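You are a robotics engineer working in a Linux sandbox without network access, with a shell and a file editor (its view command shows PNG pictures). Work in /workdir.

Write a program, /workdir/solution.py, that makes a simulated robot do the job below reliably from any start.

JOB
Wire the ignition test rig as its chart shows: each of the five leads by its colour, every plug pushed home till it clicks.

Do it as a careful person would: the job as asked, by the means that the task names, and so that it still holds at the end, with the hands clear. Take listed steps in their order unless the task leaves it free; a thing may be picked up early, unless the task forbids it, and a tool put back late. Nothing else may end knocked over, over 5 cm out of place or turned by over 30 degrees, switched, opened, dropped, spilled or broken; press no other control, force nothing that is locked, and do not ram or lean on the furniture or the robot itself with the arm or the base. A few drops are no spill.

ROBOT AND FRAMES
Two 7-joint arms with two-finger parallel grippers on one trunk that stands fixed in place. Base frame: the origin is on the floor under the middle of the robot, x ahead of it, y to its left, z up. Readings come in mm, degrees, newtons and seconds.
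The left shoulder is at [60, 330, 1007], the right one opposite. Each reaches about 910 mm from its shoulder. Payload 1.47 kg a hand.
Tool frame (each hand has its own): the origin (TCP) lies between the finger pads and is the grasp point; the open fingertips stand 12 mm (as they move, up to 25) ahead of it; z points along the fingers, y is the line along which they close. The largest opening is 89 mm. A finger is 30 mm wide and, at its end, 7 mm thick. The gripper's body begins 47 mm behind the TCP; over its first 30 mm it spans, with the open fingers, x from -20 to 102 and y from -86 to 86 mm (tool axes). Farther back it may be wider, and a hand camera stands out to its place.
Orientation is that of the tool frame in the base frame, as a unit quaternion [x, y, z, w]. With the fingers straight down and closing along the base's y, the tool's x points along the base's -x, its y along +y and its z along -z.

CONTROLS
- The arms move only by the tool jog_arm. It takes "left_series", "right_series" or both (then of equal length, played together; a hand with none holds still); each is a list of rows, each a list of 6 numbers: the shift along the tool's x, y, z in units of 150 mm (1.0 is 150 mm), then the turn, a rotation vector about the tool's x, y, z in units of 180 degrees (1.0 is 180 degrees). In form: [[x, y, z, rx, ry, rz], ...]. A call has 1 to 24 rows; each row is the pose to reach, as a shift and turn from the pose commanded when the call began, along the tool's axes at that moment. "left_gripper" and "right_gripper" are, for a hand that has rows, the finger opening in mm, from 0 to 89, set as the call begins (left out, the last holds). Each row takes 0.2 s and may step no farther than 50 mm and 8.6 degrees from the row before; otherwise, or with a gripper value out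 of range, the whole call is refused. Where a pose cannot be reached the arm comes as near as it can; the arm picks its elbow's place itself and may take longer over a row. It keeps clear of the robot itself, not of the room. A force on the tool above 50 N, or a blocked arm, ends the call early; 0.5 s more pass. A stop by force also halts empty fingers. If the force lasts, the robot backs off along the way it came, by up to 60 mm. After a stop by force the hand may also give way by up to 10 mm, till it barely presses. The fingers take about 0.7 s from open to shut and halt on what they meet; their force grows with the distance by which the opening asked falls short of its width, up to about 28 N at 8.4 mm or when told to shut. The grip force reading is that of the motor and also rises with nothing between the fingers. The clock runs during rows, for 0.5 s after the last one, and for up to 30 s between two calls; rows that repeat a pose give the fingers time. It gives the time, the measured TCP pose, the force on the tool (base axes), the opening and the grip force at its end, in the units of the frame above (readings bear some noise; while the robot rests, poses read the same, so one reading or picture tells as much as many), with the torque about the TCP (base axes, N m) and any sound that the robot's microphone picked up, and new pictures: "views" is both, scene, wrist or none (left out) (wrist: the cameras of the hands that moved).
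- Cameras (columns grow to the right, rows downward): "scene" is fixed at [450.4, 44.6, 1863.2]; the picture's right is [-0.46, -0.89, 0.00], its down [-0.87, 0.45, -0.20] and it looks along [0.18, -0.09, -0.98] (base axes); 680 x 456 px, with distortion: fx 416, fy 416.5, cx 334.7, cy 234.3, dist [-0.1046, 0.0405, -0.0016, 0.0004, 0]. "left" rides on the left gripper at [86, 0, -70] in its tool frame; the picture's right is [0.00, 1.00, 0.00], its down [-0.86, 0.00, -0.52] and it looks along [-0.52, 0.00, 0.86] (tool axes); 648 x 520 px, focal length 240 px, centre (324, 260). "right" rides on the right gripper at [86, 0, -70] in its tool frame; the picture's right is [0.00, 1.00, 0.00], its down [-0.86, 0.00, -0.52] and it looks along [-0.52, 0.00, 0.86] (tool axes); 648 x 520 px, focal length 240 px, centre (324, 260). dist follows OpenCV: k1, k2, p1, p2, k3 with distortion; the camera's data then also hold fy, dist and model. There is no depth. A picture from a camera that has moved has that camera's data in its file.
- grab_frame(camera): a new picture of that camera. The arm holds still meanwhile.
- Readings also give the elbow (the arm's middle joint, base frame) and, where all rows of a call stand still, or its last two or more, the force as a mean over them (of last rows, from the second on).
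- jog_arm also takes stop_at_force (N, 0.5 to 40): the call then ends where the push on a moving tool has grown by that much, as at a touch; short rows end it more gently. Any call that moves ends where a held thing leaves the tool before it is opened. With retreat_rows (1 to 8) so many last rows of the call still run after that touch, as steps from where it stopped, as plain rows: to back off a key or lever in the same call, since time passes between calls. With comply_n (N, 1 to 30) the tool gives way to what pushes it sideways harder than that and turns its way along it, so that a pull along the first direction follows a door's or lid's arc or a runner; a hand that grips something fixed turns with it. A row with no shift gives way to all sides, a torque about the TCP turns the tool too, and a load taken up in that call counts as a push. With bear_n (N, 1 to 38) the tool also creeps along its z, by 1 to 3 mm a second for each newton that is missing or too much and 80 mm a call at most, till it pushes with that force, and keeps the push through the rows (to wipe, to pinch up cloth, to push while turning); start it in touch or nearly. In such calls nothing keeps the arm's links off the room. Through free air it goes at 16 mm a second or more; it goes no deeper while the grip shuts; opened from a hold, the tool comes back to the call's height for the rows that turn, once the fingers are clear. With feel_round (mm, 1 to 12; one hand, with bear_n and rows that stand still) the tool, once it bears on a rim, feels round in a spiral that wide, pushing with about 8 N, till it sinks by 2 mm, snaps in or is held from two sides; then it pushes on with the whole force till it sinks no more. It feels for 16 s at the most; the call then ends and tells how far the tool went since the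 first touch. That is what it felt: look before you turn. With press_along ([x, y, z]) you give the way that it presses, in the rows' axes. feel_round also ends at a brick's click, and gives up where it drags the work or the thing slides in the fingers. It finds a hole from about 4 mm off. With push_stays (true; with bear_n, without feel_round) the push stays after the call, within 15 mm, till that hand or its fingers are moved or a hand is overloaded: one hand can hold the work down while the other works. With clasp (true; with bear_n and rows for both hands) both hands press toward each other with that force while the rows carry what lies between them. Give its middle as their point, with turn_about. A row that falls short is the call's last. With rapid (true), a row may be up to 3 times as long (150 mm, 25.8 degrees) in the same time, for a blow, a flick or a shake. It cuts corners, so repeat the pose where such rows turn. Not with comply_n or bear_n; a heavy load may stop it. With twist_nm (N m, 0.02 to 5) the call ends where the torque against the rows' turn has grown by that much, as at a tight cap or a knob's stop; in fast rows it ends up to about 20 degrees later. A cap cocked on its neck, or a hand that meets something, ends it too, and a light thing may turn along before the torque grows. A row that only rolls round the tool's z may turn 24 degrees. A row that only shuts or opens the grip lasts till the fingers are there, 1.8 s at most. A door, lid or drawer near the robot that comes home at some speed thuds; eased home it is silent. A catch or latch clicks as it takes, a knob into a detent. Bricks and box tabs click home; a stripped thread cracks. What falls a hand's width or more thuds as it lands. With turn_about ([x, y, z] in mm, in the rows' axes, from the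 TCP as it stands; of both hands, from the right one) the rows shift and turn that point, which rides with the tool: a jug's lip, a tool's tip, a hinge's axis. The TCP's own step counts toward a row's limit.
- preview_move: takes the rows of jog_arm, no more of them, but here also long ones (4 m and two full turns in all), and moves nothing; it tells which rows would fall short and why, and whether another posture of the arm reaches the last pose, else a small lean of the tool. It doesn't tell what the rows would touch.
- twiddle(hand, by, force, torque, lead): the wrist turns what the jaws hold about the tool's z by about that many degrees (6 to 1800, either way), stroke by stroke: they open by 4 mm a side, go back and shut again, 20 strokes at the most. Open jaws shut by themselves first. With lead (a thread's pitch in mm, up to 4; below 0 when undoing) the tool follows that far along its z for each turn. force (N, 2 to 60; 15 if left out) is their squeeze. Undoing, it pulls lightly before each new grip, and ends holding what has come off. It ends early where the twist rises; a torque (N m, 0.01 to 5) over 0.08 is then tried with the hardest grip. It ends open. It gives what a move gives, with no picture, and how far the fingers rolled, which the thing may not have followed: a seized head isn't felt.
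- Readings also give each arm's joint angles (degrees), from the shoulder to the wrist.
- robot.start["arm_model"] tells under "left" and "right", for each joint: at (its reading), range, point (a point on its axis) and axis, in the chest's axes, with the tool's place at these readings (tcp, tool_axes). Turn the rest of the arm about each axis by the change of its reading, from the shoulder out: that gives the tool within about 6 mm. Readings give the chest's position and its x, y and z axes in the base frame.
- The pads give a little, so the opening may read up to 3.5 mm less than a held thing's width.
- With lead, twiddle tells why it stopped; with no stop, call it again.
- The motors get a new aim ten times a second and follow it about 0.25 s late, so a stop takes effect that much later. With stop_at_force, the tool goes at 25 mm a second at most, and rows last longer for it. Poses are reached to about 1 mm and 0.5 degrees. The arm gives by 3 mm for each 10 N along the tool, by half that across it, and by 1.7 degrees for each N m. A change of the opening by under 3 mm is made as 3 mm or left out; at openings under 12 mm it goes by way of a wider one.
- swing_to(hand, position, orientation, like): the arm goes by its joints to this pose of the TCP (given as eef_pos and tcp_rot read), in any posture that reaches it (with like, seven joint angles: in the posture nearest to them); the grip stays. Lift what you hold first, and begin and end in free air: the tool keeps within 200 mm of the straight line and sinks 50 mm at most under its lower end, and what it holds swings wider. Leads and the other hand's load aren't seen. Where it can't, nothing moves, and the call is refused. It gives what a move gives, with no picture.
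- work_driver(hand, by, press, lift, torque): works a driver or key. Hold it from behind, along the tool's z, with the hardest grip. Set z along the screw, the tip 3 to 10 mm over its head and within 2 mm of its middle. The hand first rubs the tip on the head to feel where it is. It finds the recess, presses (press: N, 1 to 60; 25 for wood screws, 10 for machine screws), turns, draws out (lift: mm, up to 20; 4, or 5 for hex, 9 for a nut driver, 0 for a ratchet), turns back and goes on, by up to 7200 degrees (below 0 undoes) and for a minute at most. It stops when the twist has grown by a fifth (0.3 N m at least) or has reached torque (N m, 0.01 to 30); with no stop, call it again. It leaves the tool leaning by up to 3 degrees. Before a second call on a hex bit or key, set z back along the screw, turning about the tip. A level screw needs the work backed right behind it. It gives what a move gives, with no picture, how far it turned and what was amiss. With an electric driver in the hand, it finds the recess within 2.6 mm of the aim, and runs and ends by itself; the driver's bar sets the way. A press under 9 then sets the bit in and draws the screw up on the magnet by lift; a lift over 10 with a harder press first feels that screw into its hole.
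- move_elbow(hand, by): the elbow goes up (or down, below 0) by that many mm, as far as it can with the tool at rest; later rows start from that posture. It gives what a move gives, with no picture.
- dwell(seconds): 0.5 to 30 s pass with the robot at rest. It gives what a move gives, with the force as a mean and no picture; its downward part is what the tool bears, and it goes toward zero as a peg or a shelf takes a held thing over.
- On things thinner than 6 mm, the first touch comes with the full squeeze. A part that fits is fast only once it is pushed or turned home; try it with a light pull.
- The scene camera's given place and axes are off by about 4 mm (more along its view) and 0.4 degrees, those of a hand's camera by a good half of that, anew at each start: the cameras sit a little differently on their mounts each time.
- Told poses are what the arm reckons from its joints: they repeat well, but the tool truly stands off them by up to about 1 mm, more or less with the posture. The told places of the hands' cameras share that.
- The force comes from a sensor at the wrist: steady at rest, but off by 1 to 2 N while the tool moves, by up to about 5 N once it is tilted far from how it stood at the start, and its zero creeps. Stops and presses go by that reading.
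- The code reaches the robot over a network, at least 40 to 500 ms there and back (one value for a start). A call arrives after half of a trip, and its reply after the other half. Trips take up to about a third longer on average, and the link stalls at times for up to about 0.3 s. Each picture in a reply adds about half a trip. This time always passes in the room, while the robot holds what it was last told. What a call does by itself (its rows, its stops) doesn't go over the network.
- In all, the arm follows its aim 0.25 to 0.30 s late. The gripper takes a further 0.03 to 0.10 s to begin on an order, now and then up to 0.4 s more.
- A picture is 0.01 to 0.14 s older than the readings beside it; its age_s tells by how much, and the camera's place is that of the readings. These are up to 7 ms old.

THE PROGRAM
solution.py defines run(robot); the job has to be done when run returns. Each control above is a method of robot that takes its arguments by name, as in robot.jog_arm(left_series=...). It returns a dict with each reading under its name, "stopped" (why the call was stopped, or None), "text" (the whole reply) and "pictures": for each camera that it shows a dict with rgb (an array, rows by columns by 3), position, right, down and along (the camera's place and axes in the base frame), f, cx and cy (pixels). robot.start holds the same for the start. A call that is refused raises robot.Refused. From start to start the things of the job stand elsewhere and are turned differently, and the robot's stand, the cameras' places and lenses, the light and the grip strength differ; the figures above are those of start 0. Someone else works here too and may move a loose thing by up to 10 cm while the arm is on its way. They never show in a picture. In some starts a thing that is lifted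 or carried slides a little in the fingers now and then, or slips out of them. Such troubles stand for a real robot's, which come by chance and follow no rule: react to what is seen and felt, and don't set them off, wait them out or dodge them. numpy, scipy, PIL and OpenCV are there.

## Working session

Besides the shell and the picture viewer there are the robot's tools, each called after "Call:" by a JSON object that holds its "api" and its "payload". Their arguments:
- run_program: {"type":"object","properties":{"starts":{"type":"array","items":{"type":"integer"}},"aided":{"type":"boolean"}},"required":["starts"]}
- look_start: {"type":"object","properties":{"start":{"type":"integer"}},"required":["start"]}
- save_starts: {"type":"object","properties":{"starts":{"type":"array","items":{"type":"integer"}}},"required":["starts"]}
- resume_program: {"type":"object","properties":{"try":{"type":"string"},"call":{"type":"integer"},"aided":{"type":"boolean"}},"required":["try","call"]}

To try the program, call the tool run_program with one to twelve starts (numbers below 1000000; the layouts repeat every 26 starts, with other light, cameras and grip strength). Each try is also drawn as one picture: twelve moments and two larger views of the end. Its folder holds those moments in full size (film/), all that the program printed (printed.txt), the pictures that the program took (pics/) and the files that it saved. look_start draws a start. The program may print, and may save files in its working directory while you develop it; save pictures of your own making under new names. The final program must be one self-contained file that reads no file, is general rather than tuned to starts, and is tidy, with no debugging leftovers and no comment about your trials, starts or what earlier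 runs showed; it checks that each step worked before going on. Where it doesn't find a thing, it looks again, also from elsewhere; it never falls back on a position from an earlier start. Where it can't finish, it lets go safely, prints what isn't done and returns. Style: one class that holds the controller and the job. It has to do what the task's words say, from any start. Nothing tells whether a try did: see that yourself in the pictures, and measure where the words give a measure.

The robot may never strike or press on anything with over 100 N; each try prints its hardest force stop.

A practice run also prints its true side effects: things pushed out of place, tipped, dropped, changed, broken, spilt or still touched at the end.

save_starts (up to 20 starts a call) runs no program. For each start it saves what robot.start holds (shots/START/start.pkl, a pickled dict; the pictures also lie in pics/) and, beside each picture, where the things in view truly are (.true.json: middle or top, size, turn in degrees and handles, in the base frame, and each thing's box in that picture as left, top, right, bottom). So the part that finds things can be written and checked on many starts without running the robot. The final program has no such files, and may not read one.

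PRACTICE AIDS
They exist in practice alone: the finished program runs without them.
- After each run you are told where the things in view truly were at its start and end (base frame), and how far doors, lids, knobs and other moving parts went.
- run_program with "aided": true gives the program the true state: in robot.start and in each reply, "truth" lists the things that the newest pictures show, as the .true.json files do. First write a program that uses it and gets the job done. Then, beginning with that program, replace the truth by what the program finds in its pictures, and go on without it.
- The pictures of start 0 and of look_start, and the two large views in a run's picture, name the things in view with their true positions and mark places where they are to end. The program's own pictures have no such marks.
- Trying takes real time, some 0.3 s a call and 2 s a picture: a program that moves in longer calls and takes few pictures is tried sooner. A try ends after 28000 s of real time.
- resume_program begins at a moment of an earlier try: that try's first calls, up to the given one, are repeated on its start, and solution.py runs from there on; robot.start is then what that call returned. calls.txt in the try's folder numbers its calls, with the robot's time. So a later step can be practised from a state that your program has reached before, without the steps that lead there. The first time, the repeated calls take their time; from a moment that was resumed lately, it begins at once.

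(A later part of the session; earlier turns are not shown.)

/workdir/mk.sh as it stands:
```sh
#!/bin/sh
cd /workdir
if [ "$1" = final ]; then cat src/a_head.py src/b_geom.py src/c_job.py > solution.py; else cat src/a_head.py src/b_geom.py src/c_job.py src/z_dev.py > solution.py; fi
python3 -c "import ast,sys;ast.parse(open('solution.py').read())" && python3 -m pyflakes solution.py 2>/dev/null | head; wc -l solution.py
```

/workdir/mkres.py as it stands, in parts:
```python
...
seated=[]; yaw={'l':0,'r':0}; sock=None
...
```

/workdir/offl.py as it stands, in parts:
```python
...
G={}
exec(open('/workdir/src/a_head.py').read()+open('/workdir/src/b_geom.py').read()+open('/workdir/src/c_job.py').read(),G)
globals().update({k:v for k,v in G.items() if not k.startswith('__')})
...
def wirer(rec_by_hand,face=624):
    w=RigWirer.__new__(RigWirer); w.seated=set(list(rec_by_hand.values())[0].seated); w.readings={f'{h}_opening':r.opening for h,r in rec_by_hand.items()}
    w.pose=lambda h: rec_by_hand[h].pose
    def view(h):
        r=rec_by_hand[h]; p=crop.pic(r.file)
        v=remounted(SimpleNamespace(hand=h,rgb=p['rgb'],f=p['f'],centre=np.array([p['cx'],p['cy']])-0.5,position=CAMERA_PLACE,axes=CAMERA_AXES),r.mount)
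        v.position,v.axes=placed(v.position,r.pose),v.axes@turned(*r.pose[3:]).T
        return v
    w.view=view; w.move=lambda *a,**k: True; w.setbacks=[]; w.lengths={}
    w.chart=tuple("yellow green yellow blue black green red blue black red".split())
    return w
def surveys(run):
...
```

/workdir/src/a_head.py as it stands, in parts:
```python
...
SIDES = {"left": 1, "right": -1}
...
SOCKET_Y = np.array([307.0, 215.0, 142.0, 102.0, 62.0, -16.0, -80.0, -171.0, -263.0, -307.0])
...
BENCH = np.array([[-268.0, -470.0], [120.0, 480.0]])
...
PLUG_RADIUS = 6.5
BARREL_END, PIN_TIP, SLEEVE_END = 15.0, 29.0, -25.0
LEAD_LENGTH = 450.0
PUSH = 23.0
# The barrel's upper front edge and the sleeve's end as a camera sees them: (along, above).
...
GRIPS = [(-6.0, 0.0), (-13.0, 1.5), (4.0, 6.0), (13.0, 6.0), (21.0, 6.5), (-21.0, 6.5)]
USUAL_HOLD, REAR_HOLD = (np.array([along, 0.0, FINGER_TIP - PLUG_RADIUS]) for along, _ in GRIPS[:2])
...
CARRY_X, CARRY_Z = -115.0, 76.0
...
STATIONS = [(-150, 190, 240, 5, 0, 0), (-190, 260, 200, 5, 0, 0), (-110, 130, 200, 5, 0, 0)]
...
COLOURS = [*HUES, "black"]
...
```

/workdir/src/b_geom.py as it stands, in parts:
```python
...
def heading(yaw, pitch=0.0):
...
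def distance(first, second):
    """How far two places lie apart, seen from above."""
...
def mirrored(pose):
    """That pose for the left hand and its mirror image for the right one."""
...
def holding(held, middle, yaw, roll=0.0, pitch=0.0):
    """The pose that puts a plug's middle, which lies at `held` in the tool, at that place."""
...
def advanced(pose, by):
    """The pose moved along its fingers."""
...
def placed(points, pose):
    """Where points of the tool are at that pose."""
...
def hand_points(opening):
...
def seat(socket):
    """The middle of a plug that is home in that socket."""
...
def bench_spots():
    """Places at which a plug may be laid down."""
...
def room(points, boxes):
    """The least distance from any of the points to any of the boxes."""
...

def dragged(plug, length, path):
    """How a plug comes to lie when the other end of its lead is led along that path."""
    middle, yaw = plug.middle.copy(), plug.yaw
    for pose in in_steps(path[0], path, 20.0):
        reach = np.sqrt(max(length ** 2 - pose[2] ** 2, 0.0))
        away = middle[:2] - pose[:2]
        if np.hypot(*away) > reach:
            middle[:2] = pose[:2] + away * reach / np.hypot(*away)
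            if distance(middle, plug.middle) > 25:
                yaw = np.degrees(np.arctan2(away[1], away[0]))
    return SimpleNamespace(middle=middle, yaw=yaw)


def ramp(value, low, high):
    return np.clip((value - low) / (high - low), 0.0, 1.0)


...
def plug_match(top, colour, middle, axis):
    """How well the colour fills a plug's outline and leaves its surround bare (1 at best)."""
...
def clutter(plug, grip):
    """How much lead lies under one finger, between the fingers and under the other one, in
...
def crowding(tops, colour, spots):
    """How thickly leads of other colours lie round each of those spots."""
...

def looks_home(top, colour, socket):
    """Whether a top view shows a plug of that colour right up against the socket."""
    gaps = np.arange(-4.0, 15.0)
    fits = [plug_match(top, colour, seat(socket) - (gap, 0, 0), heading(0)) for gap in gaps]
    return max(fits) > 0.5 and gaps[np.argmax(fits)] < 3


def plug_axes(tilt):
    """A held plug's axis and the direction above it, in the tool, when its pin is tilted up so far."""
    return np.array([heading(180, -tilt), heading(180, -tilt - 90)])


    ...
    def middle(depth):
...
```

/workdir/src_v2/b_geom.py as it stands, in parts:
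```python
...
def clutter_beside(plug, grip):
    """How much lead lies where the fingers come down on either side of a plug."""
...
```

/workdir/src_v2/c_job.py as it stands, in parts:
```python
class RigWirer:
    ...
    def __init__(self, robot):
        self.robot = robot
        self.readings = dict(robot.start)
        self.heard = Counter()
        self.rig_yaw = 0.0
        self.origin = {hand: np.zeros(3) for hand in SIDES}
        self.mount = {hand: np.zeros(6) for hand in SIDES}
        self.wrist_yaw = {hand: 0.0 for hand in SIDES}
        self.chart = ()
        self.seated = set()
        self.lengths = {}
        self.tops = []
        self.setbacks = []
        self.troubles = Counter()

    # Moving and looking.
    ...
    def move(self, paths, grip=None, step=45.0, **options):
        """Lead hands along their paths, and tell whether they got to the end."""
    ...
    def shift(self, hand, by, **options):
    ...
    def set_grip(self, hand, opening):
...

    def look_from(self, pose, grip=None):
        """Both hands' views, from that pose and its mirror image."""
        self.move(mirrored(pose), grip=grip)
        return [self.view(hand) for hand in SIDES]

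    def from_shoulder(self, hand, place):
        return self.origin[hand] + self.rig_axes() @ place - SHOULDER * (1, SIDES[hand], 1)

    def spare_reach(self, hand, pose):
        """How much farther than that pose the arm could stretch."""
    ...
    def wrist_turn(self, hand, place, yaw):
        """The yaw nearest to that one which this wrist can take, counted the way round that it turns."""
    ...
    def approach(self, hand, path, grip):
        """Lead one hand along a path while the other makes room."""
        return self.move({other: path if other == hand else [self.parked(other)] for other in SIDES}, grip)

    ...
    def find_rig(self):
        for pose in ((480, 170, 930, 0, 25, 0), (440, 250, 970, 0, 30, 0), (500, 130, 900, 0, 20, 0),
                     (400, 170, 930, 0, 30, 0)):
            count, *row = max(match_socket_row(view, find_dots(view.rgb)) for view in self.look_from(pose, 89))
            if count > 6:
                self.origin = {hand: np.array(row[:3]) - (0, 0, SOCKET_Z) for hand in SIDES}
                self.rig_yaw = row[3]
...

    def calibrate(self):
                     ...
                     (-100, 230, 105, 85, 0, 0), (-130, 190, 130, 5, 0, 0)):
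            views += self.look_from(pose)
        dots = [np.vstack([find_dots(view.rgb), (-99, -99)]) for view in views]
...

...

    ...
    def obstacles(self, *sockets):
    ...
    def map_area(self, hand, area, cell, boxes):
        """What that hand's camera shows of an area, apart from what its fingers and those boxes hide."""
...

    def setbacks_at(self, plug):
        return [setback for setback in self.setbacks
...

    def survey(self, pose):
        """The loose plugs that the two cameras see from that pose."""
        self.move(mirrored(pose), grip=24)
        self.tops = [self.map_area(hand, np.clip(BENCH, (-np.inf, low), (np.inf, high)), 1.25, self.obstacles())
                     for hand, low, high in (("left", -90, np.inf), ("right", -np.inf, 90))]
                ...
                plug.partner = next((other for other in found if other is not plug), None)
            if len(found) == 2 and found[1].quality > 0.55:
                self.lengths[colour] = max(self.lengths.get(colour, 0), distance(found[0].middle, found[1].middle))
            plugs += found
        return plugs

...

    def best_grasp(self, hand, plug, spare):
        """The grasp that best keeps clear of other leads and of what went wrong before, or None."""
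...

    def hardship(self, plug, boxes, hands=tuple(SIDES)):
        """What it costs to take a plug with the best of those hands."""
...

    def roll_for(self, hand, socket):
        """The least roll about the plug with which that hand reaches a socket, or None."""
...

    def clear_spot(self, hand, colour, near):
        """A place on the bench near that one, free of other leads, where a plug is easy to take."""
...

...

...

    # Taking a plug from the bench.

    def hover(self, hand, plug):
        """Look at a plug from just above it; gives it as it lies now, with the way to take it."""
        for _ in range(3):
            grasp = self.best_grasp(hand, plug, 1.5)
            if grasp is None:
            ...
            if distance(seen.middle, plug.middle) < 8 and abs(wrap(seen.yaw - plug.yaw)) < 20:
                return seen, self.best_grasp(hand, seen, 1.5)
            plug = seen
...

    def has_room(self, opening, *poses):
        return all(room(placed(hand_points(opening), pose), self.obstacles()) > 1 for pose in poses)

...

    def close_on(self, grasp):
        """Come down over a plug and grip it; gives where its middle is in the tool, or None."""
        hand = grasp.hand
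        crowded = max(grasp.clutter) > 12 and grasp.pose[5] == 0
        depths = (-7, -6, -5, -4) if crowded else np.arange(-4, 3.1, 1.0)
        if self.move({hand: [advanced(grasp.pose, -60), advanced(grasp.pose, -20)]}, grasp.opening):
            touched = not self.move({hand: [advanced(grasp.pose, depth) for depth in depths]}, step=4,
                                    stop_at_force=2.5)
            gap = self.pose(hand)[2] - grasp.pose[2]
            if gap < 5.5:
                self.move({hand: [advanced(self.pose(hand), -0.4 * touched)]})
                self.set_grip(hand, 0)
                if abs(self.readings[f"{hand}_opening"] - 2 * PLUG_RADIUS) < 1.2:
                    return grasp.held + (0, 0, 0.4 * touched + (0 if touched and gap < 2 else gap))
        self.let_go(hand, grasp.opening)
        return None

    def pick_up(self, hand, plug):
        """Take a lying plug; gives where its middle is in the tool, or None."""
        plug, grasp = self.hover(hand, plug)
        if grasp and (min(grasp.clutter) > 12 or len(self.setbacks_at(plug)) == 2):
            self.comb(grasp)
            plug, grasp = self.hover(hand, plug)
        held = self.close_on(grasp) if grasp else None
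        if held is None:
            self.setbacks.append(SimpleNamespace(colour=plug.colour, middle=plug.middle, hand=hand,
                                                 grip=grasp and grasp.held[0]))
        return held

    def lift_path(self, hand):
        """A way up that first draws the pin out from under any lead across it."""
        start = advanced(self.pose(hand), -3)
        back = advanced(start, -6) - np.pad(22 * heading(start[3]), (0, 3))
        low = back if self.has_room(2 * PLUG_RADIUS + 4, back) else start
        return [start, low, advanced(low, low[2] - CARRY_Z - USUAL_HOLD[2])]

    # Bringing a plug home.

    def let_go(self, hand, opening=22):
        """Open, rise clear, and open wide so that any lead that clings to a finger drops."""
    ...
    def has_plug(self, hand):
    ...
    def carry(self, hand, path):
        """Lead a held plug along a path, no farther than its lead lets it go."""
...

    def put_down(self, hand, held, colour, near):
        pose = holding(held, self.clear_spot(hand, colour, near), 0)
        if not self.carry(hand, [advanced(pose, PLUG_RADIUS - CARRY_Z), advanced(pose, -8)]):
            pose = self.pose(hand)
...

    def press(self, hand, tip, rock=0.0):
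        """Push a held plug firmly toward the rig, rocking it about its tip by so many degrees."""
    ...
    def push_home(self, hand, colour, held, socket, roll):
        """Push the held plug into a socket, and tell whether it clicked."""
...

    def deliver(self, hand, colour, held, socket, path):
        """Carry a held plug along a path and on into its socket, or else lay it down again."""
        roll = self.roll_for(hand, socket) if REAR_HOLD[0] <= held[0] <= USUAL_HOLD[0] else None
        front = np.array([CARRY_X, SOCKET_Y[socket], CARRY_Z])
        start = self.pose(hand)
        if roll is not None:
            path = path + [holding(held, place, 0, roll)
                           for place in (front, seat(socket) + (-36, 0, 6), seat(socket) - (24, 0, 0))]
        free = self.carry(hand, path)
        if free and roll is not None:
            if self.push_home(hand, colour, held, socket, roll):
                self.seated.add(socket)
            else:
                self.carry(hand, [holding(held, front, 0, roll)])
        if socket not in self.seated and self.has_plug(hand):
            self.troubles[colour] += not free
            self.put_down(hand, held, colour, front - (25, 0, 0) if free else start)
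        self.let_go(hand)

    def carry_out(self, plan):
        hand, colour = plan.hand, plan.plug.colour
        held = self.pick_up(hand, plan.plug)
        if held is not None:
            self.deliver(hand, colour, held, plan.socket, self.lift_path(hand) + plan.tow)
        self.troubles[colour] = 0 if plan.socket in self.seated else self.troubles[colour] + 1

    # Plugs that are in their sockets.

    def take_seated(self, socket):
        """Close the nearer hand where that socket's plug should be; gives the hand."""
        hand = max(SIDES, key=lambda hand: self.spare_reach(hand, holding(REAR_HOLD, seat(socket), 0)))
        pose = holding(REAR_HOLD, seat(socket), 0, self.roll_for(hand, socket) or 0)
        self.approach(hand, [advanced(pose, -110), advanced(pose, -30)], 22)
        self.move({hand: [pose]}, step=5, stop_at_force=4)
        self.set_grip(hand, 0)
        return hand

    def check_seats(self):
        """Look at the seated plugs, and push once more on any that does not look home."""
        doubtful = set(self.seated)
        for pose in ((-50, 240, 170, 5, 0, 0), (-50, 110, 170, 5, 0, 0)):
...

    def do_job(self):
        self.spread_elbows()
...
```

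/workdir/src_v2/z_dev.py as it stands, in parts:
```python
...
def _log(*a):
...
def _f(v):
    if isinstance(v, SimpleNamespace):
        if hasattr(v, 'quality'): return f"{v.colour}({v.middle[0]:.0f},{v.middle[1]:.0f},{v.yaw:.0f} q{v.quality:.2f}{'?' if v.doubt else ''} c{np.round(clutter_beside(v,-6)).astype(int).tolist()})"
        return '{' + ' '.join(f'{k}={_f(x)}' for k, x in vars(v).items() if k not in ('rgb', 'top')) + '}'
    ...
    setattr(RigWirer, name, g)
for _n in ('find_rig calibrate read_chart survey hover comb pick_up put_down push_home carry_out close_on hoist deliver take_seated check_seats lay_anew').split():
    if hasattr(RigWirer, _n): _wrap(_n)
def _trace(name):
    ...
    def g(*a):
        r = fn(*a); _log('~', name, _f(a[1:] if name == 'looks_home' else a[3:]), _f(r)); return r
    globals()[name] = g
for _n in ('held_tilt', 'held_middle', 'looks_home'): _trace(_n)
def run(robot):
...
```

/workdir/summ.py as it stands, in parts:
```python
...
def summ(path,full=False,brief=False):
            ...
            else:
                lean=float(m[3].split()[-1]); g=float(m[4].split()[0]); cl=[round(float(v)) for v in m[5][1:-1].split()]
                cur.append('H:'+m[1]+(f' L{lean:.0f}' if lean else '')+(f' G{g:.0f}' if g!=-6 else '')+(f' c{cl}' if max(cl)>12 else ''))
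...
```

```bash
cd /workdir && python3 - <<'EOF'
def sub(s,a,b,new):
    i=s.index(a); j=s.index(b,i) if b else len(s); return s[:i]+new+s[j:]
p='src/a_head.py'; s=open(p).read()
s=s.replace("LEAD_LENGTH = 450.0\n","# How much longer a lead is, from plug to plug, than its sockets lie apart.\nLEAD_SLACK = 223.0\n")
s=s.replace("BARREL_END, PIN_TIP, SLEEVE_END = 15.0, 29.0, -25.0\n# How","BARREL_END, PIN_TIP, SLEEVE_END = 15.0, 29.0, -25.0\nPUSH = 23.0\n# How").replace("LEAD_SLACK = 223.0\nPUSH = 23.0\n","LEAD_SLACK = 223.0\n")
open(p,'w').write(s)

p='src/b_geom.py'; s=open(p).read()
s=sub(s,'def dragged','def ramp','''def dragged(plug, anchor, length):
    """How a plug comes to lie when its lead, so long, is drawn to that place; None if it stays."""
    away = (plug.middle - anchor) * (1, 1, 0)
    pull = np.linalg.norm(away) - length
    if pull < 20:
        return None
    return SimpleNamespace(middle=plug.middle - away * pull / (pull + length),
                           yaw=np.degrees(np.arctan2(away[1], away[0])))


''')
s=sub(s,'def looks_home','def plug_axes','''def gap_at(top, colour, socket):
    """How far short of home a top view shows a plug of that colour in the socket; endless for none."""
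    gaps = np.arange(-4.0, 15.0)
    fits = [plug_match(top, colour, seat(socket) - (gap, 0, 0), heading(0)) for gap in gaps]
    return gaps[np.argmax(fits)] if max(fits) > 0.5 else np.inf


''')
open(p,'w').write(s)

p='src/c_job.py'; s=open(p).read()
s=s.replace("        self.lengths = {}\n","").replace("        self.troubles = Counter()\n","        self.misses = Counter()\n        self.relaid = Counter()\n")
s=sub(s,'    def look_from','    def from_shoulder','''    def travel(self, paths, grip):
        """Lead empty hands along their paths; if one is held back, open wide to shed any lead and go on."""
        if self.move(paths, grip):
            return True
        self.move({hand: [self.pose(hand)] for hand in paths}, 89)
        return self.move({hand: path[-1:] for hand, path in paths.items()}, grip)

    def look_from(self, pose):
        """Both hands' views, from that pose and its mirror image."""
        self.move(mirrored(pose), grip=89)
        return [self.view(hand) for hand in SIDES]

''')
s=s.replace("self.look_from(pose, 89)","self.look_from(pose)")
s=s.replace("return self.move({other: path if other == hand","return self.travel({other: path if other == hand")
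s=s.replace("        self.move(mirrored(pose), grip=24)\n","        self.travel(mirrored(pose), 24)\n")
s=sub(s,"            if len(found) == 2 and found[1].quality","            plugs += found","")
s=sub(s,'    def setbacks_at','    def setbacks_at','''    def lead_length(self, colour):
        return np.ptp(SOCKET_Y[[name == colour for name in self.chart]]) + LEAD_SLACK

''')
s=sub(s,'    def best_grasp','    def hardship','''    def best_grasp(self, hand, plug, boxes, spare):
        """The grasp that best keeps clear of other leads and of what went wrong before, or None."""
        grasps = []
        for grip, cost in GRIPS:
            grasp = self.grasp(hand, plug, grip, boxes, spare)
            if grasp:
                first, grasp.between, second = clutter(plug, grip)
                grasp.beside = max(first, second)
                grasp.cost += cost + 14 * ramp(grasp.between, 12, 40)
                grasp.cost += sum(2.5 * ramp(part, 10, 40) + part / 50 for part in (first, second))
                grasp.cost += sum(setback.cost + (setback.hand == hand) + 5 * (setback.grip == grip)
                                  for setback in self.setbacks_at(plug))
                grasps.append(grasp)
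        return min(grasps, key=lambda grasp: grasp.cost, default=None)

''')
s=sub(s,'    def clear_spot','    # Taking a plug','''    def takers(self, socket):
        return [hand for hand in SIDES if self.roll_for(hand, socket) is not None]

    def effort(self, hand, plug, socket, boxes):
        """What it costs that hand to take a plug and bring it to the socket, or to the other hand."""
        grasp, roll = self.best_grasp(hand, plug, boxes, 2.5), self.roll_for(hand, socket)
        return grasp.cost + (5.0 if roll is None else abs(roll) / 20) if grasp else np.inf

    def clear_spot(self, hand, colour, socket, near):
        """How to lay a plug, not far from the pose `near`, so that it is easy to take to its socket."""
        spots, boxes, takers = bench_spots(), self.obstacles(), self.takers(socket)
        costs = 200 * crowding(self.tops, colour, spots) + [distance(spot, near) / 30 for spot in spots]
        best = SimpleNamespace(middle=near[:3], yaw=near[3], cost=np.inf)
        for k, turn in product(np.argsort(costs), (0, 30, -30, 60, -60, 90, -90)):
            if costs[k] + abs(turn) / 25 < best.cost:
                plug = SimpleNamespace(middle=spots[k], yaw=self.wrist_turn(hand, spots[k], near[3] + turn))
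                plug.cost = costs[k] + abs(plug.yaw - near[3]) / 25 + self.hardship(plug, boxes, takers)
                if plug.cost < best.cost and self.grasp(hand, plug, USUAL_HOLD[0], boxes, 2.5):
                    best = plug
        return best

    def hoist(self, hand, colour, socket):
        """A path for the hand that lifts a lead off the others and, on the way to that socket, lays
        its far end along the bench's front edge; with the cost of taking it from there."""
        length, boxes = self.lead_length(colour), self.obstacles(socket)
        takers = self.takers(next(k for k, name in enumerate(self.chart) if name == colour and k != socket))
        spots = bench_spots()
        ways = [SimpleNamespace(path=[], cost=np.inf)]
        for spot, crowd in zip(spots, crowding(self.tops, colour, spots)):
            aside = SOCKET_Y[socket] - spot[1]
            if spot[0] > BENCH[0, 0] + 95 or not 120 < length - np.hypot(spot[0] - CARRY_X, aside) < 220:
                continue
            path = [np.array([spot[0], spot[1] + np.sign(aside) * along, length - along, 0, pitch, 0])
                    for along, pitch in ((-70, 60), (abs(aside) - 40, 30))]
            if self.spare_reach(hand, path[0]) > 20:
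                plug = SimpleNamespace(middle=spot, yaw=-90 * np.sign(aside))
                cost = 100 * crowd + self.hardship(plug, boxes, takers) + abs(spot[0] - BENCH[0, 0] - 65) / 20
                ways.append(SimpleNamespace(path=path, cost=cost))
        return min(ways, key=lambda way: way.cost)

    def harm(self, plug, socket, plugs):
        """What it costs the other leads when that plug goes next; leads close to the rig go first."""
        sockets = self.sockets(plug.colour)
        others = [other for other in plugs if other.colour != plug.colour]
        cost = sum(self.hardship(other, self.obstacles(socket)) - self.hardship(other, self.obstacles())
                   for other in others if other.middle[0] > -130)
        if len(sockets) == 2:
            high, low = SOCKET_Y[sockets]
            cost += 8 if plug.partner else 14
            cost += 1.5 * sum(low - 25 < other.middle[1] < high + 25 and other.middle[0] > -190 for other in others)
        nearest = max(other.middle[0] for other in (plug, plug.partner) if other)
        return cost - 0.03 * nearest - 8 * ramp(nearest, -75, -25)

    def sequel(self, plug, socket):
        """What the lead's other plug will cost to take once this one has gone straight to that socket."""
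        after = self.obstacles(socket)
        last = next(other for other in self.sockets(plug.colour) if other != socket)
        moved = dragged(plug.partner, seat(socket) - (60, 0, 0), self.lead_length(plug.colour) - 50)
        if moved:
            return 7 + self.hardship(moved, after)
        return min([self.effort(hand, plug.partner, last, after) for hand in SIDES] + [30.0])

    def plans(self, plugs):
        """Every way to bring a loose plug to its socket or to a better place, with its cost."""
        for plug in plugs:
            colour, sockets = plug.colour, self.sockets(plug.colour)
            if plug.partner:
                socket = sockets[0 if plug.middle[1] > plug.partner.middle[1] else 1]
            else:
                socket = min(sockets, key=lambda socket: abs(SOCKET_Y[socket] - plug.middle[1]))
            cost = self.harm(plug, socket, plugs)
            if len(sockets) == 1:
                yield SimpleNamespace(plug=plug, hand=None, cost=cost + 15 + 4 * self.relaid[colour])
            cost += 20 * max(0.62 - plug.quality, 0) + 4 * self.misses[colour]
            later = self.sequel(plug, socket) if plug.partner else 0.0
            for hand in SIDES:
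                plan = dict(plug=plug, hand=hand, socket=socket)
                own = cost + self.effort(hand, plug, socket, self.obstacles())
                if own < np.inf:
                    yield SimpleNamespace(**plan, path=[], cost=own + later)
                if own < np.inf and later > 10:
                    way = self.hoist(hand, colour, socket)
                    yield SimpleNamespace(**plan, path=way.path, cost=own + 10 + way.cost)

''')
s=s.replace("self.best_grasp(hand, plug, 1.5)","self.best_grasp(hand, plug, self.obstacles(), 1.5)").replace("self.best_grasp(hand, seen, 1.5)","self.best_grasp(hand, seen, self.obstacles(), 1.5)")
s=sub(s,'    def has_room','    # Bringing a plug home','''    def close_on(self, grasp):
        """Come down over a plug and grip it; gives where its middle is in the tool, or None."""
        hand = grasp.hand
        depths = (-7, -6, -5, -4) if grasp.beside > 12 and grasp.pose[5] == 0 else np.arange(-4, 3.1, 1.0)
        tries = 2 * self.move({hand: [advanced(grasp.pose, -60), advanced(grasp.pose, -20)]}, grasp.opening)
        for _ in range(tries):
            touched = not self.move({hand: [advanced(grasp.pose, depth) for depth in depths]}, step=4,
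                                    stop_at_force=2.5)
            gap = self.pose(hand)[2] - grasp.pose[2]
            if gap < 5.5:
                self.move({hand: [advanced(self.pose(hand), -0.4 * touched)]})
                self.set_grip(hand, 0)
                if abs(self.readings[f"{hand}_opening"] - 2 * PLUG_RADIUS) < 1.2:
                    return grasp.held + (0, 0, 0.4 * touched + (0 if touched and gap < 2 else gap))
                break
        self.let_go(hand, grasp.opening)
        return None

    def pick_up(self, hand, plug):
        """Take a lying plug; gives where its middle is in the tool, or None."""
        plug, grasp = self.hover(hand, plug)
        covered = bool(grasp) and grasp.between > 25 and not self.setbacks_at(plug)
        held = self.close_on(grasp) if grasp and not covered else None
        if held is None:
            self.setbacks.append(SimpleNamespace(colour=plug.colour, middle=plug.middle, hand=hand,
                                                 grip=grasp and grasp.held[0], cost=10 if covered else 2))
        return held

    def lift_path(self, hand):
        """A way up that first draws the pin out from under any lead across it."""
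        start = advanced(self.pose(hand), -3)
        back = advanced(start, -6) - np.pad(22 * heading(start[3]), (0, 3))
        low = back if room(placed(hand_points(2 * PLUG_RADIUS + 4), back), self.obstacles()) > 1 else start
        return [start, low, advanced(low, low[2] - CARRY_Z - USUAL_HOLD[2])]

''')
s=sub(s,'    def put_down','        if not self.carry(hand, [advanced(pose, PLUG','''    def put_down(self, hand, held, spot):
        pose = holding(held, spot.middle, spot.yaw)
''')
s=sub(s,'    def deliver','    def do_job','''    def deliver(self, hand, colour, held, socket, path):
        """Carry a held plug along a path and on into its socket, or else lay it down again."""
        roll = self.roll_for(hand, socket) if REAR_HOLD[0] <= held[0] <= USUAL_HOLD[0] else None
        front = np.array([CARRY_X, SOCKET_Y[socket], CARRY_Z])
        near = self.pose(hand) if path[-1][2] < 2 * CARRY_Z else holding(held, front, 0)
        if roll is not None:
            path = path + [holding(held, place, 0, roll)
                           for place in (front, seat(socket) + (-36, 0, 6), seat(socket) - (24, 0, 0))]
        if self.carry(hand, path) and roll is not None:
            if self.push_home(hand, colour, held, socket, roll):
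                self.seated.add(socket)
            else:
                self.carry(hand, [holding(held, front, 0, roll)])
        if socket not in self.seated and self.has_plug(hand):
            self.put_down(hand, held, self.clear_spot(hand, colour, socket, near))
        self.let_go(hand)

    def carry_out(self, plan):
        hand, colour = plan.hand, plan.plug.colour
        held = self.pick_up(hand, plan.plug)
        if held is None:
            return
        path = self.lift_path(hand)
        if plan.path:
            path += [np.array([min(path[-1][0], CARRY_X), path[-1][1], 200, 0, 0, 0]), *plan.path]
        self.deliver(hand, colour, held, plan.socket, path)
        self.misses[colour] = 0 if plan.socket in self.seated else self.misses[colour] + 1

    # Plugs that are in their sockets.

    def take_seated(self, socket):
        """Close the nearer hand where that socket's plug should be; gives the hand, or None if it can't."""
        hand = max(SIDES, key=lambda hand: self.spare_reach(hand, holding(REAR_HOLD, seat(socket), 0)))
        pose = holding(REAR_HOLD, seat(socket), 0, self.roll_for(hand, socket) or 0)
        if self.approach(hand, [advanced(pose, -110), advanced(pose, -30)], 22):
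            self.move({hand: [pose]}, step=5, stop_at_force=4)
            if self.pose(hand)[2] < pose[2] + 4:
                self.set_grip(hand, 0)
                return hand
        self.let_go(hand)
        return None

    def check_seats(self):
        """Look at the sockets, and feel for and push any plug that is not both known and seen to be home."""
        gaps = np.full(len(self.chart), np.inf)
        for pose in ((-50, 240, 170, 5, 0, 0), (-50, 110, 170, 5, 0, 0)):
            self.travel(mirrored(pose), 89)
            for hand, side in SIDES.items():
                area = np.array([[-110, side * pose[1] - 170], [90, side * pose[1] + 170]])
                top = self.map_area(hand, area, 1.0, [])
                gaps = np.minimum(gaps, [gap_at(top, colour, socket) for socket, colour in enumerate(self.chart)])
        for socket, gap in enumerate(gaps):
            doubtful = gap >= 3 if socket in self.seated else gap < np.inf
            hand = self.take_seated(socket) if doubtful else None
            if hand:
                self.seated.discard(socket)
                if self.has_plug(hand):
                    self.push_on(hand, socket, gap)
                self.let_go(hand)

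    def push_on(self, hand, socket, gap):
        """Push home a held plug that stands in its socket, short of home by about that gap."""
        clicks = self.heard["snap"]
        for rock in (0.0, 3.5):
            self.press(hand, REAR_HOLD + (PIN_TIP - min(gap, 14)) * plug_axes(0)[0], rock)
            if self.heard["snap"] > clicks or gap < 3:
                break
        self.seated.add(socket)

    def lay_anew(self, colour):
        """Unplug a lead's seated end, lift the lead off the others and lay its loose end on a clear spot."""
        socket, = self.sockets(colour, seated=True)
        self.relaid[colour] += 1
        self.misses[colour] = 0
        hand = self.take_seated(socket)
        if hand is None:
            return
        if self.has_plug(hand) and not self.shift(hand, (-30, 0, 0), step=3, stop_at_force=25):
            self.let_go(hand)
            return
        self.seated.remove(socket)
        front = holding(REAR_HOLD, np.array([CARRY_X, SOCKET_Y[socket], CARRY_Z]), 0)
        self.deliver(hand, colour, REAR_HOLD, socket, [front, *self.hoist(hand, colour, socket).path])

    # The job.

    def wire(self):
        idle, pops = 0, 0
        for _ in range(50):
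            if len(self.seated) == len(self.chart) or self.heard["pop"] > pops or idle == len(STATIONS):
                self.check_seats()
                pops = self.heard["pop"]
                if len(self.seated) == len(self.chart):
                    return
            plugs = self.survey(STATIONS[idle % len(STATIONS)])
            plan = min(self.plans(plugs), key=lambda plan: plan.cost, default=None)
            idle = 0 if plan else idle + 1
            begun = [colour for colour in COLOURS if len(self.sockets(colour)) == 1]
            if plan and plan.hand:
                self.carry_out(plan)
            elif plan:
                self.lay_anew(plan.plug.colour)
            elif idle > len(STATIONS) and begun:
                self.lay_anew(min(begun, key=self.relaid.__getitem__))
                idle = 0
            elif idle > 2 * len(STATIONS):
                return

''')
open(p,'w').write(s)

p='src/z_dev.py'; s=open(p).read()
s=s.replace("{'?' if v.doubt else ''} c{np.round(clutter_beside(v,-6))"," c{np.round(clutter(v,-6))")
s=s.replace("hover comb pick_up put_down push_home carry_out close_on hoist deliver","hover pick_up put_down push_home carry_out close_on push_on deliver")
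s=s.replace("for _n in ('held_tilt', 'held_middle', 'looks_home')","for _n in ('held_tilt', 'held_middle', 'gap_at')")
s=s.replace("r = fn(*a); _log('~', name, _f(a[1:] if name == 'looks_home' else a[3:]), _f(r)); return r","r = fn(*a)\n        if name != 'gap_at' or r < 99: _log('~', name, _f(a[1:] if name == 'gap_at' else a[3:]), _f(r))\n        return r")
open(p,'w').write(s)
p='summ.py'; s=open(p).read()
s=s.replace("socket=(\\d+) tow=","socket=(\\d+) path=").replace("' TOW'","' HOIST'").replace("('TOW',","('HOIST',")
s=s.replace("m=re.search(r'(q[\\d.]+\\??) c\\[.*?\\].*?(pose=\\[(.*?)\\] held=\\[(.*?)\\].*clutter=(\\[.*?\\])|None)',s)","m=re.search(r'(q[\\d.]+\\??) c\\[.*?\\].*?(pose=\\[(.*?)\\] held=\\[(.*?)\\].*between=(\\S+) beside=([\\d.]+)|None)',s)")
s=s.replace("cl=[round(float(v)) for v in m[5][1:-1].split()]","cl=[round(float(m[5])),round(float(m[6]))]")
open(p,'w').write(s)
EOF
./mk.sh; sed -i 's/w.setbacks=\[\]; w.lengths={}/w.setbacks=[]; w.misses=Counter(); w.relaid=Counter(); w.travel=w.move/' offl.py; sed -i '/w.lengths = dict/d' mkres.py
cat > t2.py <<'EOF'
from offl import *
import time
for a in sys.argv[1:]:
    run,ns=a.split(':'); S=surveys(run)
    cal=open(f'/workdir/runs/{run}/log.txt').read().split('< calibrate')[1].split('\n>')[0]
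    for n in ns.split(','):
        s=min(S,key=lambda s:abs(s['left'].n-int(n))); w=wirer(s)
        w.origin={h:np.array([float(v) for v in re.search(h+r"': array\(\[(.*?)\]",cal)[1].split(',')]) for h in SIDES}; w.rig_yaw=float(cal.split()[-1])
        t=time.time(); P=w.survey(STATIONS[0]); pl=sorted(w.plans(P),key=lambda p:p.cost)
        print(run,s['left'].n,f'{time.time()-t:.1f}s',sorted(w.seated),' '.join(f"{p.colour[:3]}({p.middle[0]:.0f},{p.middle[1]:.0f},{p.yaw:.0f})" for p in P))
        print('     ',' | '.join(f"{p.plug.colour[:3]}({p.plug.middle[1]:.0f}) "+(f"{p.hand[0]}>{p.socket}{' H'+str(p.path[0][:2].round()) if p.path else ''}" if p.hand else 'RELAY')+f" {p.cost:.1f}" for p in pl[:5]))
EOF
python3 t2.py 011_start0:20,60,77,100,140,211 011_start10:20,59,73,92,200 011_start25:20,42,100 011_start3:20,125,145,271
```

```text
1145 solution.py
011_start0 25 1.4s [] red(-114,394,90) red(-113,-53,-90) yel(-84,230,82) yel(-56,-151,-81) gre(-115,-427,-94) gre(-19,-2,63) blu(-35,205,86) blu(-57,-288,-92) bla(-156,-151,-86) bla(-178,394,93)
      blu(205) l>3 14.1 | blu(-288) r>7 14.1 | yel(-151) r>2 15.9 | yel(230) l>0 16.7 | bla(394) l>4 20.1
011_start0 61 1.1s [3, 7] red(-114,394,90) red(-113,-53,-90) yel(-84,231,83) yel(-56,-151,-76) gre(-116,-428,-93) gre(-20,1,58) bla(-157,-151,-87) bla(-179,394,92)
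      yel(-151) r>2 14.0 | yel(231) l>0 15.1 | bla(394) l>4 18.7 | red(394) l>6 20.4 | red(-53) r>9 22.4
011_start0 78 0.9s [0, 3, 7] red(-114,394,90) red(-116,-53,-78) yel(-80,-15,-67) gre(-62,32,59) gre(-149,-405,-96) bla(-157,-150,-87) bla(-179,393,92)
      gre(-405) r>5 10.1 | yel(-15) r>2 14.2 | gre(32) l>1 17.1 | yel(-15) RELAY 17.4 | bla(393) l>4 18.7
011_start0 101 0.7s [0, 1, 3, 7] red(-114,394,90) red(-116,-53,-78) yel(-84,-19,-73) gre(-144,-178,-83) bla(-179,394,93) bla(-156,-150,-85)
      yel(-19) r>2 7.8 | yel(-19) l>2 8.6 | gre(-178) r>5 10.7 | yel(-19) RELAY 17.5 | gre(-178) RELAY 19.3
011_start0 141 0.6s [0, 1, 2, 3, 7] red(-114,393,87) red(-117,-52,-77) gre(-144,-140,-82) bla(-179,394,92) bla(-156,-149,-86)
      gre(-140) r>5 16.3 | gre(-140) RELAY 19.3 | gre(-140) l>5 25.0 | bla(394) l>4 25.2 | red(393) l>6 26.1
011_start0 212 0.5s [0, 1, 2, 3, 4, 7, 9] red(-147,68,87) gre(-140,-140,-83) bla(-153,-151,-91)
      bla(-151) r>8 12.4 | red(68) r>6 18.1 | red(68) l>6 19.1 | gre(-140) RELAY 19.2 | red(68) RELAY 19.4
011_start10 25 1.3s [] red(-15,403,75) red(-125,-27,-105) yel(-51,-113,-90) yel(-81,269,102) gre(-38,57,79) gre(-96,-380,-89) blu(-185,67,93) blu(-157,-423,-86) bla(-126,-289,-90) bla(-101,256,85)
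      red(403) l>6 4.8 | gre(-380) r>5 13.9 | red(-27) r>9 14.9 | red(-27) r>9 H[-223.    5.] 16.4 | blu(-423) r>7 18.2
011_start10 60 1.1s [6, 9] yel(-87,185,79) yel(-32,-117,-4) gre(-84,4,68) gre(-102,-410,-129) blu(-185,67,93) blu(-157,-424,-86) bla(-126,-289,-92) bla(-101,256,87)
      yel(-117) l>2 5.0 | yel(-117) r>2 9.9 | yel(185) l>0 14.6 | gre(-410) r>5 14.8 | bla(256) l>4 16.5
011_start10 74 1.3s [6, 9] yel(-96,182,81) yel(-79,62,11) gre(-105,-334,-94) gre(-32,-56,-19) blu(-185,67,93) blu(-156,-424,-86) bla(-102,256,86) bla(-125,-289,-91)
      yel(182) l>0 16.6 | yel(62) l>2 16.6 | blu(-424) r>7 16.6 | bla(256) l>4 16.8 | yel(62) r>2 22.1
011_start10 93 0.8s [5, 6, 9] yel(-105,29,74) yel(-100,-60,34) gre(-131,-133,72) blu(-184,67,92) blu(-156,-424,-86) bla(-102,255,86) bla(-126,-290,-82)
      yel(-60) l>2 16.9 | blu(-424) r>7 18.1 | gre(-133) RELAY 18.9 | yel(-60) r>2 21.9 | bla(255) l>4 24.1
011_start10 201 0.5s [0, 1, 2, 5, 6, 8, 9] blu(-185,67,93) blu(-156,-424,-86) bla(-107,217,78)
      blu(-424) r>7 13.6 | bla(217) l>4 17.9 | bla(217) RELAY 18.2 | blu(67) l>3 20.8 | blu(67) r>3 26.0
011_start25 25 1.1s [] red(-129,370,88) red(-139,-74,-91) yel(-75,311,94) yel(-41,-69,-84) gre(-88,176,92) gre(-57,-272,-85) blu(-192,69,94) blu(-159,-419,-86) bla(-231,260,90) bla(-222,-285,-89)
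      gre(-272) r>5 12.8 | yel(-69) l>2 13.4 | yel(-69) r>2 14.3 | yel(311) l>0 16.3 | blu(-419) r>7 16.7
011_start25 43 0.9s [0] red(-129,371,89) red(-139,-73,-91) yel(-108,1,-65) gre(-88,177,93) gre(-57,-272,-85) blu(-192,70,94) blu(-159,-419,-86) bla(-231,260,91) bla(-223,-285,-90)
      yel(1) r>2 8.6 | yel(1) l>2 10.2 | gre(-272) r>5 10.7 | red(371) l>6 14.3 | blu(-419) r>7 16.7
011_start25 108 0.9s [0, 2] red(-129,371,88) red(-139,-74,-91) gre(-88,177,93) gre(-56,-272,-85) blu(-191,70,94) blu(-158,-420,-85) bla(-232,260,90) bla(-223,-285,-89)
      gre(-272) r>5 9.1 | red(371) l>6 14.3 | blu(-420) r>7 15.2 | gre(177) l>1 16.1 | bla(260) l>4 18.6
011_start3 25 1.1s [] red(-186,438,99) red(-122,-2,-81) yel(-54,-22,-89) yel(-53,363,89) gre(-85,122,94) gre(-57,-326,-85) blu(-180,132,89) blu(-139,-358,-83) bla(-218,-221,-93) bla(-192,323,87)
      red(438) l>6 14.1 | yel(363) l>0 15.9 | yel(-22) r>2 15.9 | blu(132) l>3 17.5 | blu(-358) r>7 17.5
011_start3 129 0.6s [0, 1, 2, 5, 6, 9] blu(-133,-388,-97) blu(-179,83,63) bla(-218,-221,-92) bla(-192,324,88)
      bla(324) l>4 16.2 | bla(-221) r>8 23.4 | blu(-388) r>7 H[-223.  200.] 26.0 | blu(-388) r>7 27.7 | bla(-221) l>8 31.3
011_start3 146 0.6s [0, 1, 2, 5, 6, 7, 9] blu(-180,83,64) bla(-218,-221,-93) bla(-192,324,87)
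      bla(324) l>4 16.2 | blu(83) l>3 18.5 | blu(83) r>3 18.5 | blu(83) RELAY 20.4 | bla(-221) r>8 23.4
011_start3 272 0.5s [0, 1, 2, 4, 5, 6, 8, 9] blu(-51,76,16)
      blu(76) l>3 11.8 | blu(76) r>3 11.8
```

```bash
cd /workdir && sed -i 's/grasp.cost + (5.0 if roll is None/grasp.cost + (7.0 if roll is None/' src/c_job.py && ./mk.sh
```

```text
1145 solution.py
```

Call:
{"api": "run_program", "payload": {"starts": [3,1,2,6]}}

```text
start 3: the program ran to its end; ended at 738 s after 300 calls; force stops 0; side effects: none; picture: runs/014_start3/film.png
truly, at the start (base frame, mm): black lead middle [421.0, 65.0, 742.0]; black plug middle [433.0, 339.0, 746.0], turned -3.0 degrees; black plug middle [407.0, -209.0, 746.0], turned 177.0 degrees; blue lead middle [460.0, -100.0, 742.0]; blue plug middle [444.0, 148.0, 746.0], turned -2.0 degrees; blue plug middle [486.0, -347.0, 746.0], turned -174.0 degrees; red lead middle [472.0, 230.0, 742.0]; red plug middle [438.0, 453.0, 746.0], turned 8.0 degrees; red plug middle [504.0, 7.0, 746.0], turned -172.0 degrees; green lead middle [555.0, -88.0, 742.0]; green plug middle [539.0, 139.0, 746.0], turned 3.0 degrees; green plug middle [568.0, -315.0, 746.0], turned -177.0 degrees; yellow lead middle [572.0, 183.0, 743.0]; yellow plug middle [571.0, 378.0, 746.0], turned 0.0 degrees; yellow plug middle [571.0, -11.0, 746.0], turned 180.0 degrees
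truly, at the end (base frame, mm): black lead middle [490.0, -85.0, 754.0]; black plug middle [612.0, 75.0, 777.0], turned 117.0 degrees; black plug middle [612.0, -250.0, 776.0], turned -140.0 degrees; blue lead middle [510.0, -52.0, 762.0]; blue plug middle [612.0, 115.0, 777.0], turned 90.0 degrees; blue plug middle [612.0, -158.0, 777.0], turned -89.0 degrees; red lead middle [525.0, -144.0, 758.0]; red plug middle [612.0, -67.0, 777.0], turned -89.0 degrees; red plug middle [612.0, -294.0, 777.0], turned 90.0 degrees; green lead middle [533.0, 73.0, 761.0]; green plug middle [612.0, 228.0, 777.0], turned 90.0 degrees; green plug middle [612.0, -3.0, 777.0], turned 94.0 degrees; yellow lead middle [515.0, 238.0, 762.0]; yellow plug middle [612.0, 320.0, 777.0], turned 89.0 degrees; yellow plug middle [612.0, 155.0, 777.0], turned -90.0 degrees; orange shop t-shirt middle [658.0, -616.0, 784.0], its own corners (two of the hem, then the upper outer ends) [[650.0, -523.0, 743.0], [676.0, -627.0, 742.0], [529.0, -536.0, 752.0], [717.0, -548.0, 741.0]], the middle of its top edge [626.0, -727.0, 745.0], 12% lying open
seated 10

start 1: the program ran to its end; ended at 552 s after 254 calls; force stops 0; side effects: none; picture: runs/014_start1/film.png
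truly, at the start (base frame, mm): black lead middle [553.0, 33.0, 742.0]; black plug middle [606.0, 301.0, 746.0], turned -12.0 degrees; black plug middle [496.0, -235.0, 746.0], turned 166.0 degrees; blue lead middle [578.0, -38.0, 744.0]; blue plug middle [613.0, 206.0, 747.0], turned 4.0 degrees; blue plug middle [540.0, -283.0, 746.0], turned 171.0 degrees; red lead middle [608.0, 201.0, 743.0]; red plug middle [622.0, 425.0, 746.0], turned -2.0 degrees; red plug middle [585.0, -23.0, 746.0], turned 168.0 degrees; green lead middle [608.0, -104.0, 742.0]; green plug middle [616.0, 124.0, 746.0], turned -2.0 degrees; green plug middle [598.0, -331.0, 746.0], turned 177.0 degrees; yellow lead middle [674.0, 102.0, 743.0]; yellow plug middle [654.0, 295.0, 746.0], turned 6.0 degrees; yellow plug middle [693.0, -92.0, 746.0], turned -174.0 degrees
truly, at the end (base frame, mm): black lead middle [615.0, -6.0, 755.0]; black plug middle [712.0, 125.0, 777.0], turned 97.0 degrees; black plug middle [712.0, -200.0, 776.0], turned -146.0 degrees; blue lead middle [611.0, 42.0, 755.0]; blue plug middle [712.0, 165.0, 777.0], turned -91.0 degrees; blue plug middle [712.0, -108.0, 777.0], turned 90.0 degrees; red lead middle [646.0, -85.0, 765.0]; red plug middle [712.0, -17.0, 777.0], turned 90.0 degrees; red plug middle [712.0, -244.0, 777.0], turned 90.0 degrees; green lead middle [626.0, 127.0, 756.0]; green plug middle [712.0, 278.0, 777.0], turned -90.0 degrees; green plug middle [712.0, 47.0, 777.0], turned -90.0 degrees; yellow lead middle [664.0, 249.0, 755.0]; yellow plug middle [712.0, 370.0, 777.0], turned -155.0 degrees; yellow plug middle [712.0, 205.0, 777.0], turned -92.0 degrees; orange shop t-shirt middle [758.0, -566.0, 784.0], its own corners (two of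 the hem, then the upper outer ends) [[750.0, -473.0, 743.0], [776.0, -577.0, 742.0], [629.0, -486.0, 752.0], [817.0, -498.0, 741.0]], the middle of its top edge [726.0, -677.0, 745.0], 12% lying open
seated 10

start 2: the program ran to its end; ended at 2521 s after 1032 calls; force stops 0; side effects: none; picture: runs/014_start2/film.png
truly, at the start (base frame, mm): black lead middle [400.0, 129.0, 742.0]; black plug middle [401.0, 404.0, 746.0], turned 0.0 degrees; black plug middle [398.0, -145.0, 746.0], turned 180.0 degrees; blue lead middle [480.0, -82.0, 743.0]; blue plug middle [555.0, 154.0, 746.0], turned 153.0 degrees; blue plug middle [432.0, -325.0, 746.0], turned 171.0 degrees; red lead middle [514.0, 177.0, 742.0]; red plug middle [530.0, 402.0, 746.0], turned -5.0 degrees; red plug middle [500.0, -49.0, 746.0], turned 175.0 degrees; green lead middle [523.0, -156.0, 742.0]; green plug middle [566.0, 65.0, 746.0], turned 155.0 degrees; green plug middle [517.0, -382.0, 746.0], turned 180.0 degrees; yellow lead middle [570.0, -13.0, 743.0]; yellow plug middle [575.0, 182.0, 746.0], turned -2.0 degrees; yellow plug middle [563.0, -207.0, 746.0], turned 178.0 degrees
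truly, at the end (base frame, mm): black lead middle [492.0, -128.0, 758.0]; black plug middle [612.0, 25.0, 777.0], turned 101.0 degrees; black plug middle [612.0, -300.0, 776.0], turned -167.0 degrees; blue lead middle [517.0, -105.0, 761.0]; blue plug middle [612.0, 65.0, 777.0], turned 90.0 degrees; blue plug middle [612.0, -208.0, 777.0], turned -90.0 degrees; red lead middle [546.0, -177.0, 760.0]; red plug middle [611.0, -117.0, 777.0], turned -90.0 degrees; red plug middle [612.0, -343.0, 777.0], turned -91.0 degrees; green lead middle [509.0, 62.0, 771.0]; green plug middle [612.0, 178.0, 777.0], turned -90.0 degrees; green plug middle [612.0, -53.0, 777.0], turned 96.0 degrees; yellow lead middle [447.0, 219.0, 759.0]; yellow plug middle [612.0, 270.0, 777.0], turned -90.0 degrees; yellow plug middle [401.0, 107.0, 750.0], turned 21.0 degrees; orange shop t-shirt middle [658.0, -666.0, 784.0], its own corners (two of the hem, then the upper outer ends) [[650.0, -573.0, 743.0], [676.0, -677.0, 742.0], [529.0, -586.0, 752.0], [717.0, -598.0, 741.0]], the middle of its top edge [626.0, -777.0, 745.0], 12% lying open
Not done: no yellow plug is home in socket 3 from the left.
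seated 9

start 6: the program ran to its end; ended at 504 s after 233 calls; force stops 0; side effects: none; picture: runs/014_start6/film.png
truly, at the start (base frame, mm): black lead middle [485.0, 78.0, 742.0]; black plug middle [467.0, 334.0, 746.0], turned -18.0 degrees; black plug middle [527.0, -177.0, 746.0], turned 170.0 degrees; blue lead middle [467.0, -39.0, 743.0]; blue plug middle [507.0, 199.0, 746.0], turned 3.0 degrees; blue plug middle [435.0, -281.0, 746.0], turned 173.0 degrees; red lead middle [553.0, 127.0, 742.0]; red plug middle [553.0, 352.0, 746.0], turned 0.0 degrees; red plug middle [551.0, -99.0, 746.0], turned 180.0 degrees; green lead middle [607.0, -118.0, 743.0]; green plug middle [638.0, 104.0, 746.0], turned 6.0 degrees; green plug middle [581.0, -341.0, 746.0], turned 174.0 degrees; yellow lead middle [612.0, 70.0, 743.0]; yellow plug middle [584.0, 260.0, 746.0], turned 9.0 degrees; yellow plug middle [641.0, -120.0, 746.0], turned -179.0 degrees
truly, at the end (base frame, mm): black lead middle [548.0, -71.0, 753.0]; black plug middle [662.0, 75.0, 777.0], turned -139.0 degrees; black plug middle [662.0, -250.0, 776.0], turned -126.0 degrees; blue lead middle [553.0, -37.0, 756.0]; blue plug middle [662.0, 115.0, 777.0], turned -90.0 degrees; blue plug middle [662.0, -158.0, 777.0], turned -88.0 degrees; red lead middle [569.0, -157.0, 767.0]; red plug middle [662.0, -67.0, 777.0], turned 91.0 degrees; red plug middle [662.0, -294.0, 777.0], turned 88.0 degrees; green lead middle [566.0, 104.0, 763.0]; green plug middle [662.0, 228.0, 777.0], turned 90.0 degrees; green plug middle [662.0, -3.0, 777.0], turned 95.0 degrees; yellow lead middle [587.0, 204.0, 758.0]; yellow plug middle [662.0, 320.0, 777.0], turned 90.0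 degrees; yellow plug middle [662.0, 155.0, 777.0], turned -91.0 degrees; orange shop t-shirt middle [708.0, -617.0, 784.0], its own corners (two of the hem, then the upper outer ends) [[700.0, -523.0, 743.0], [726.0, -627.0, 742.0], [579.0, -536.0, 752.0], [767.0, -548.0, 741.0]], the middle of its top edge [676.0, -727.0, 745.0], 12% lying open
seated 10
```

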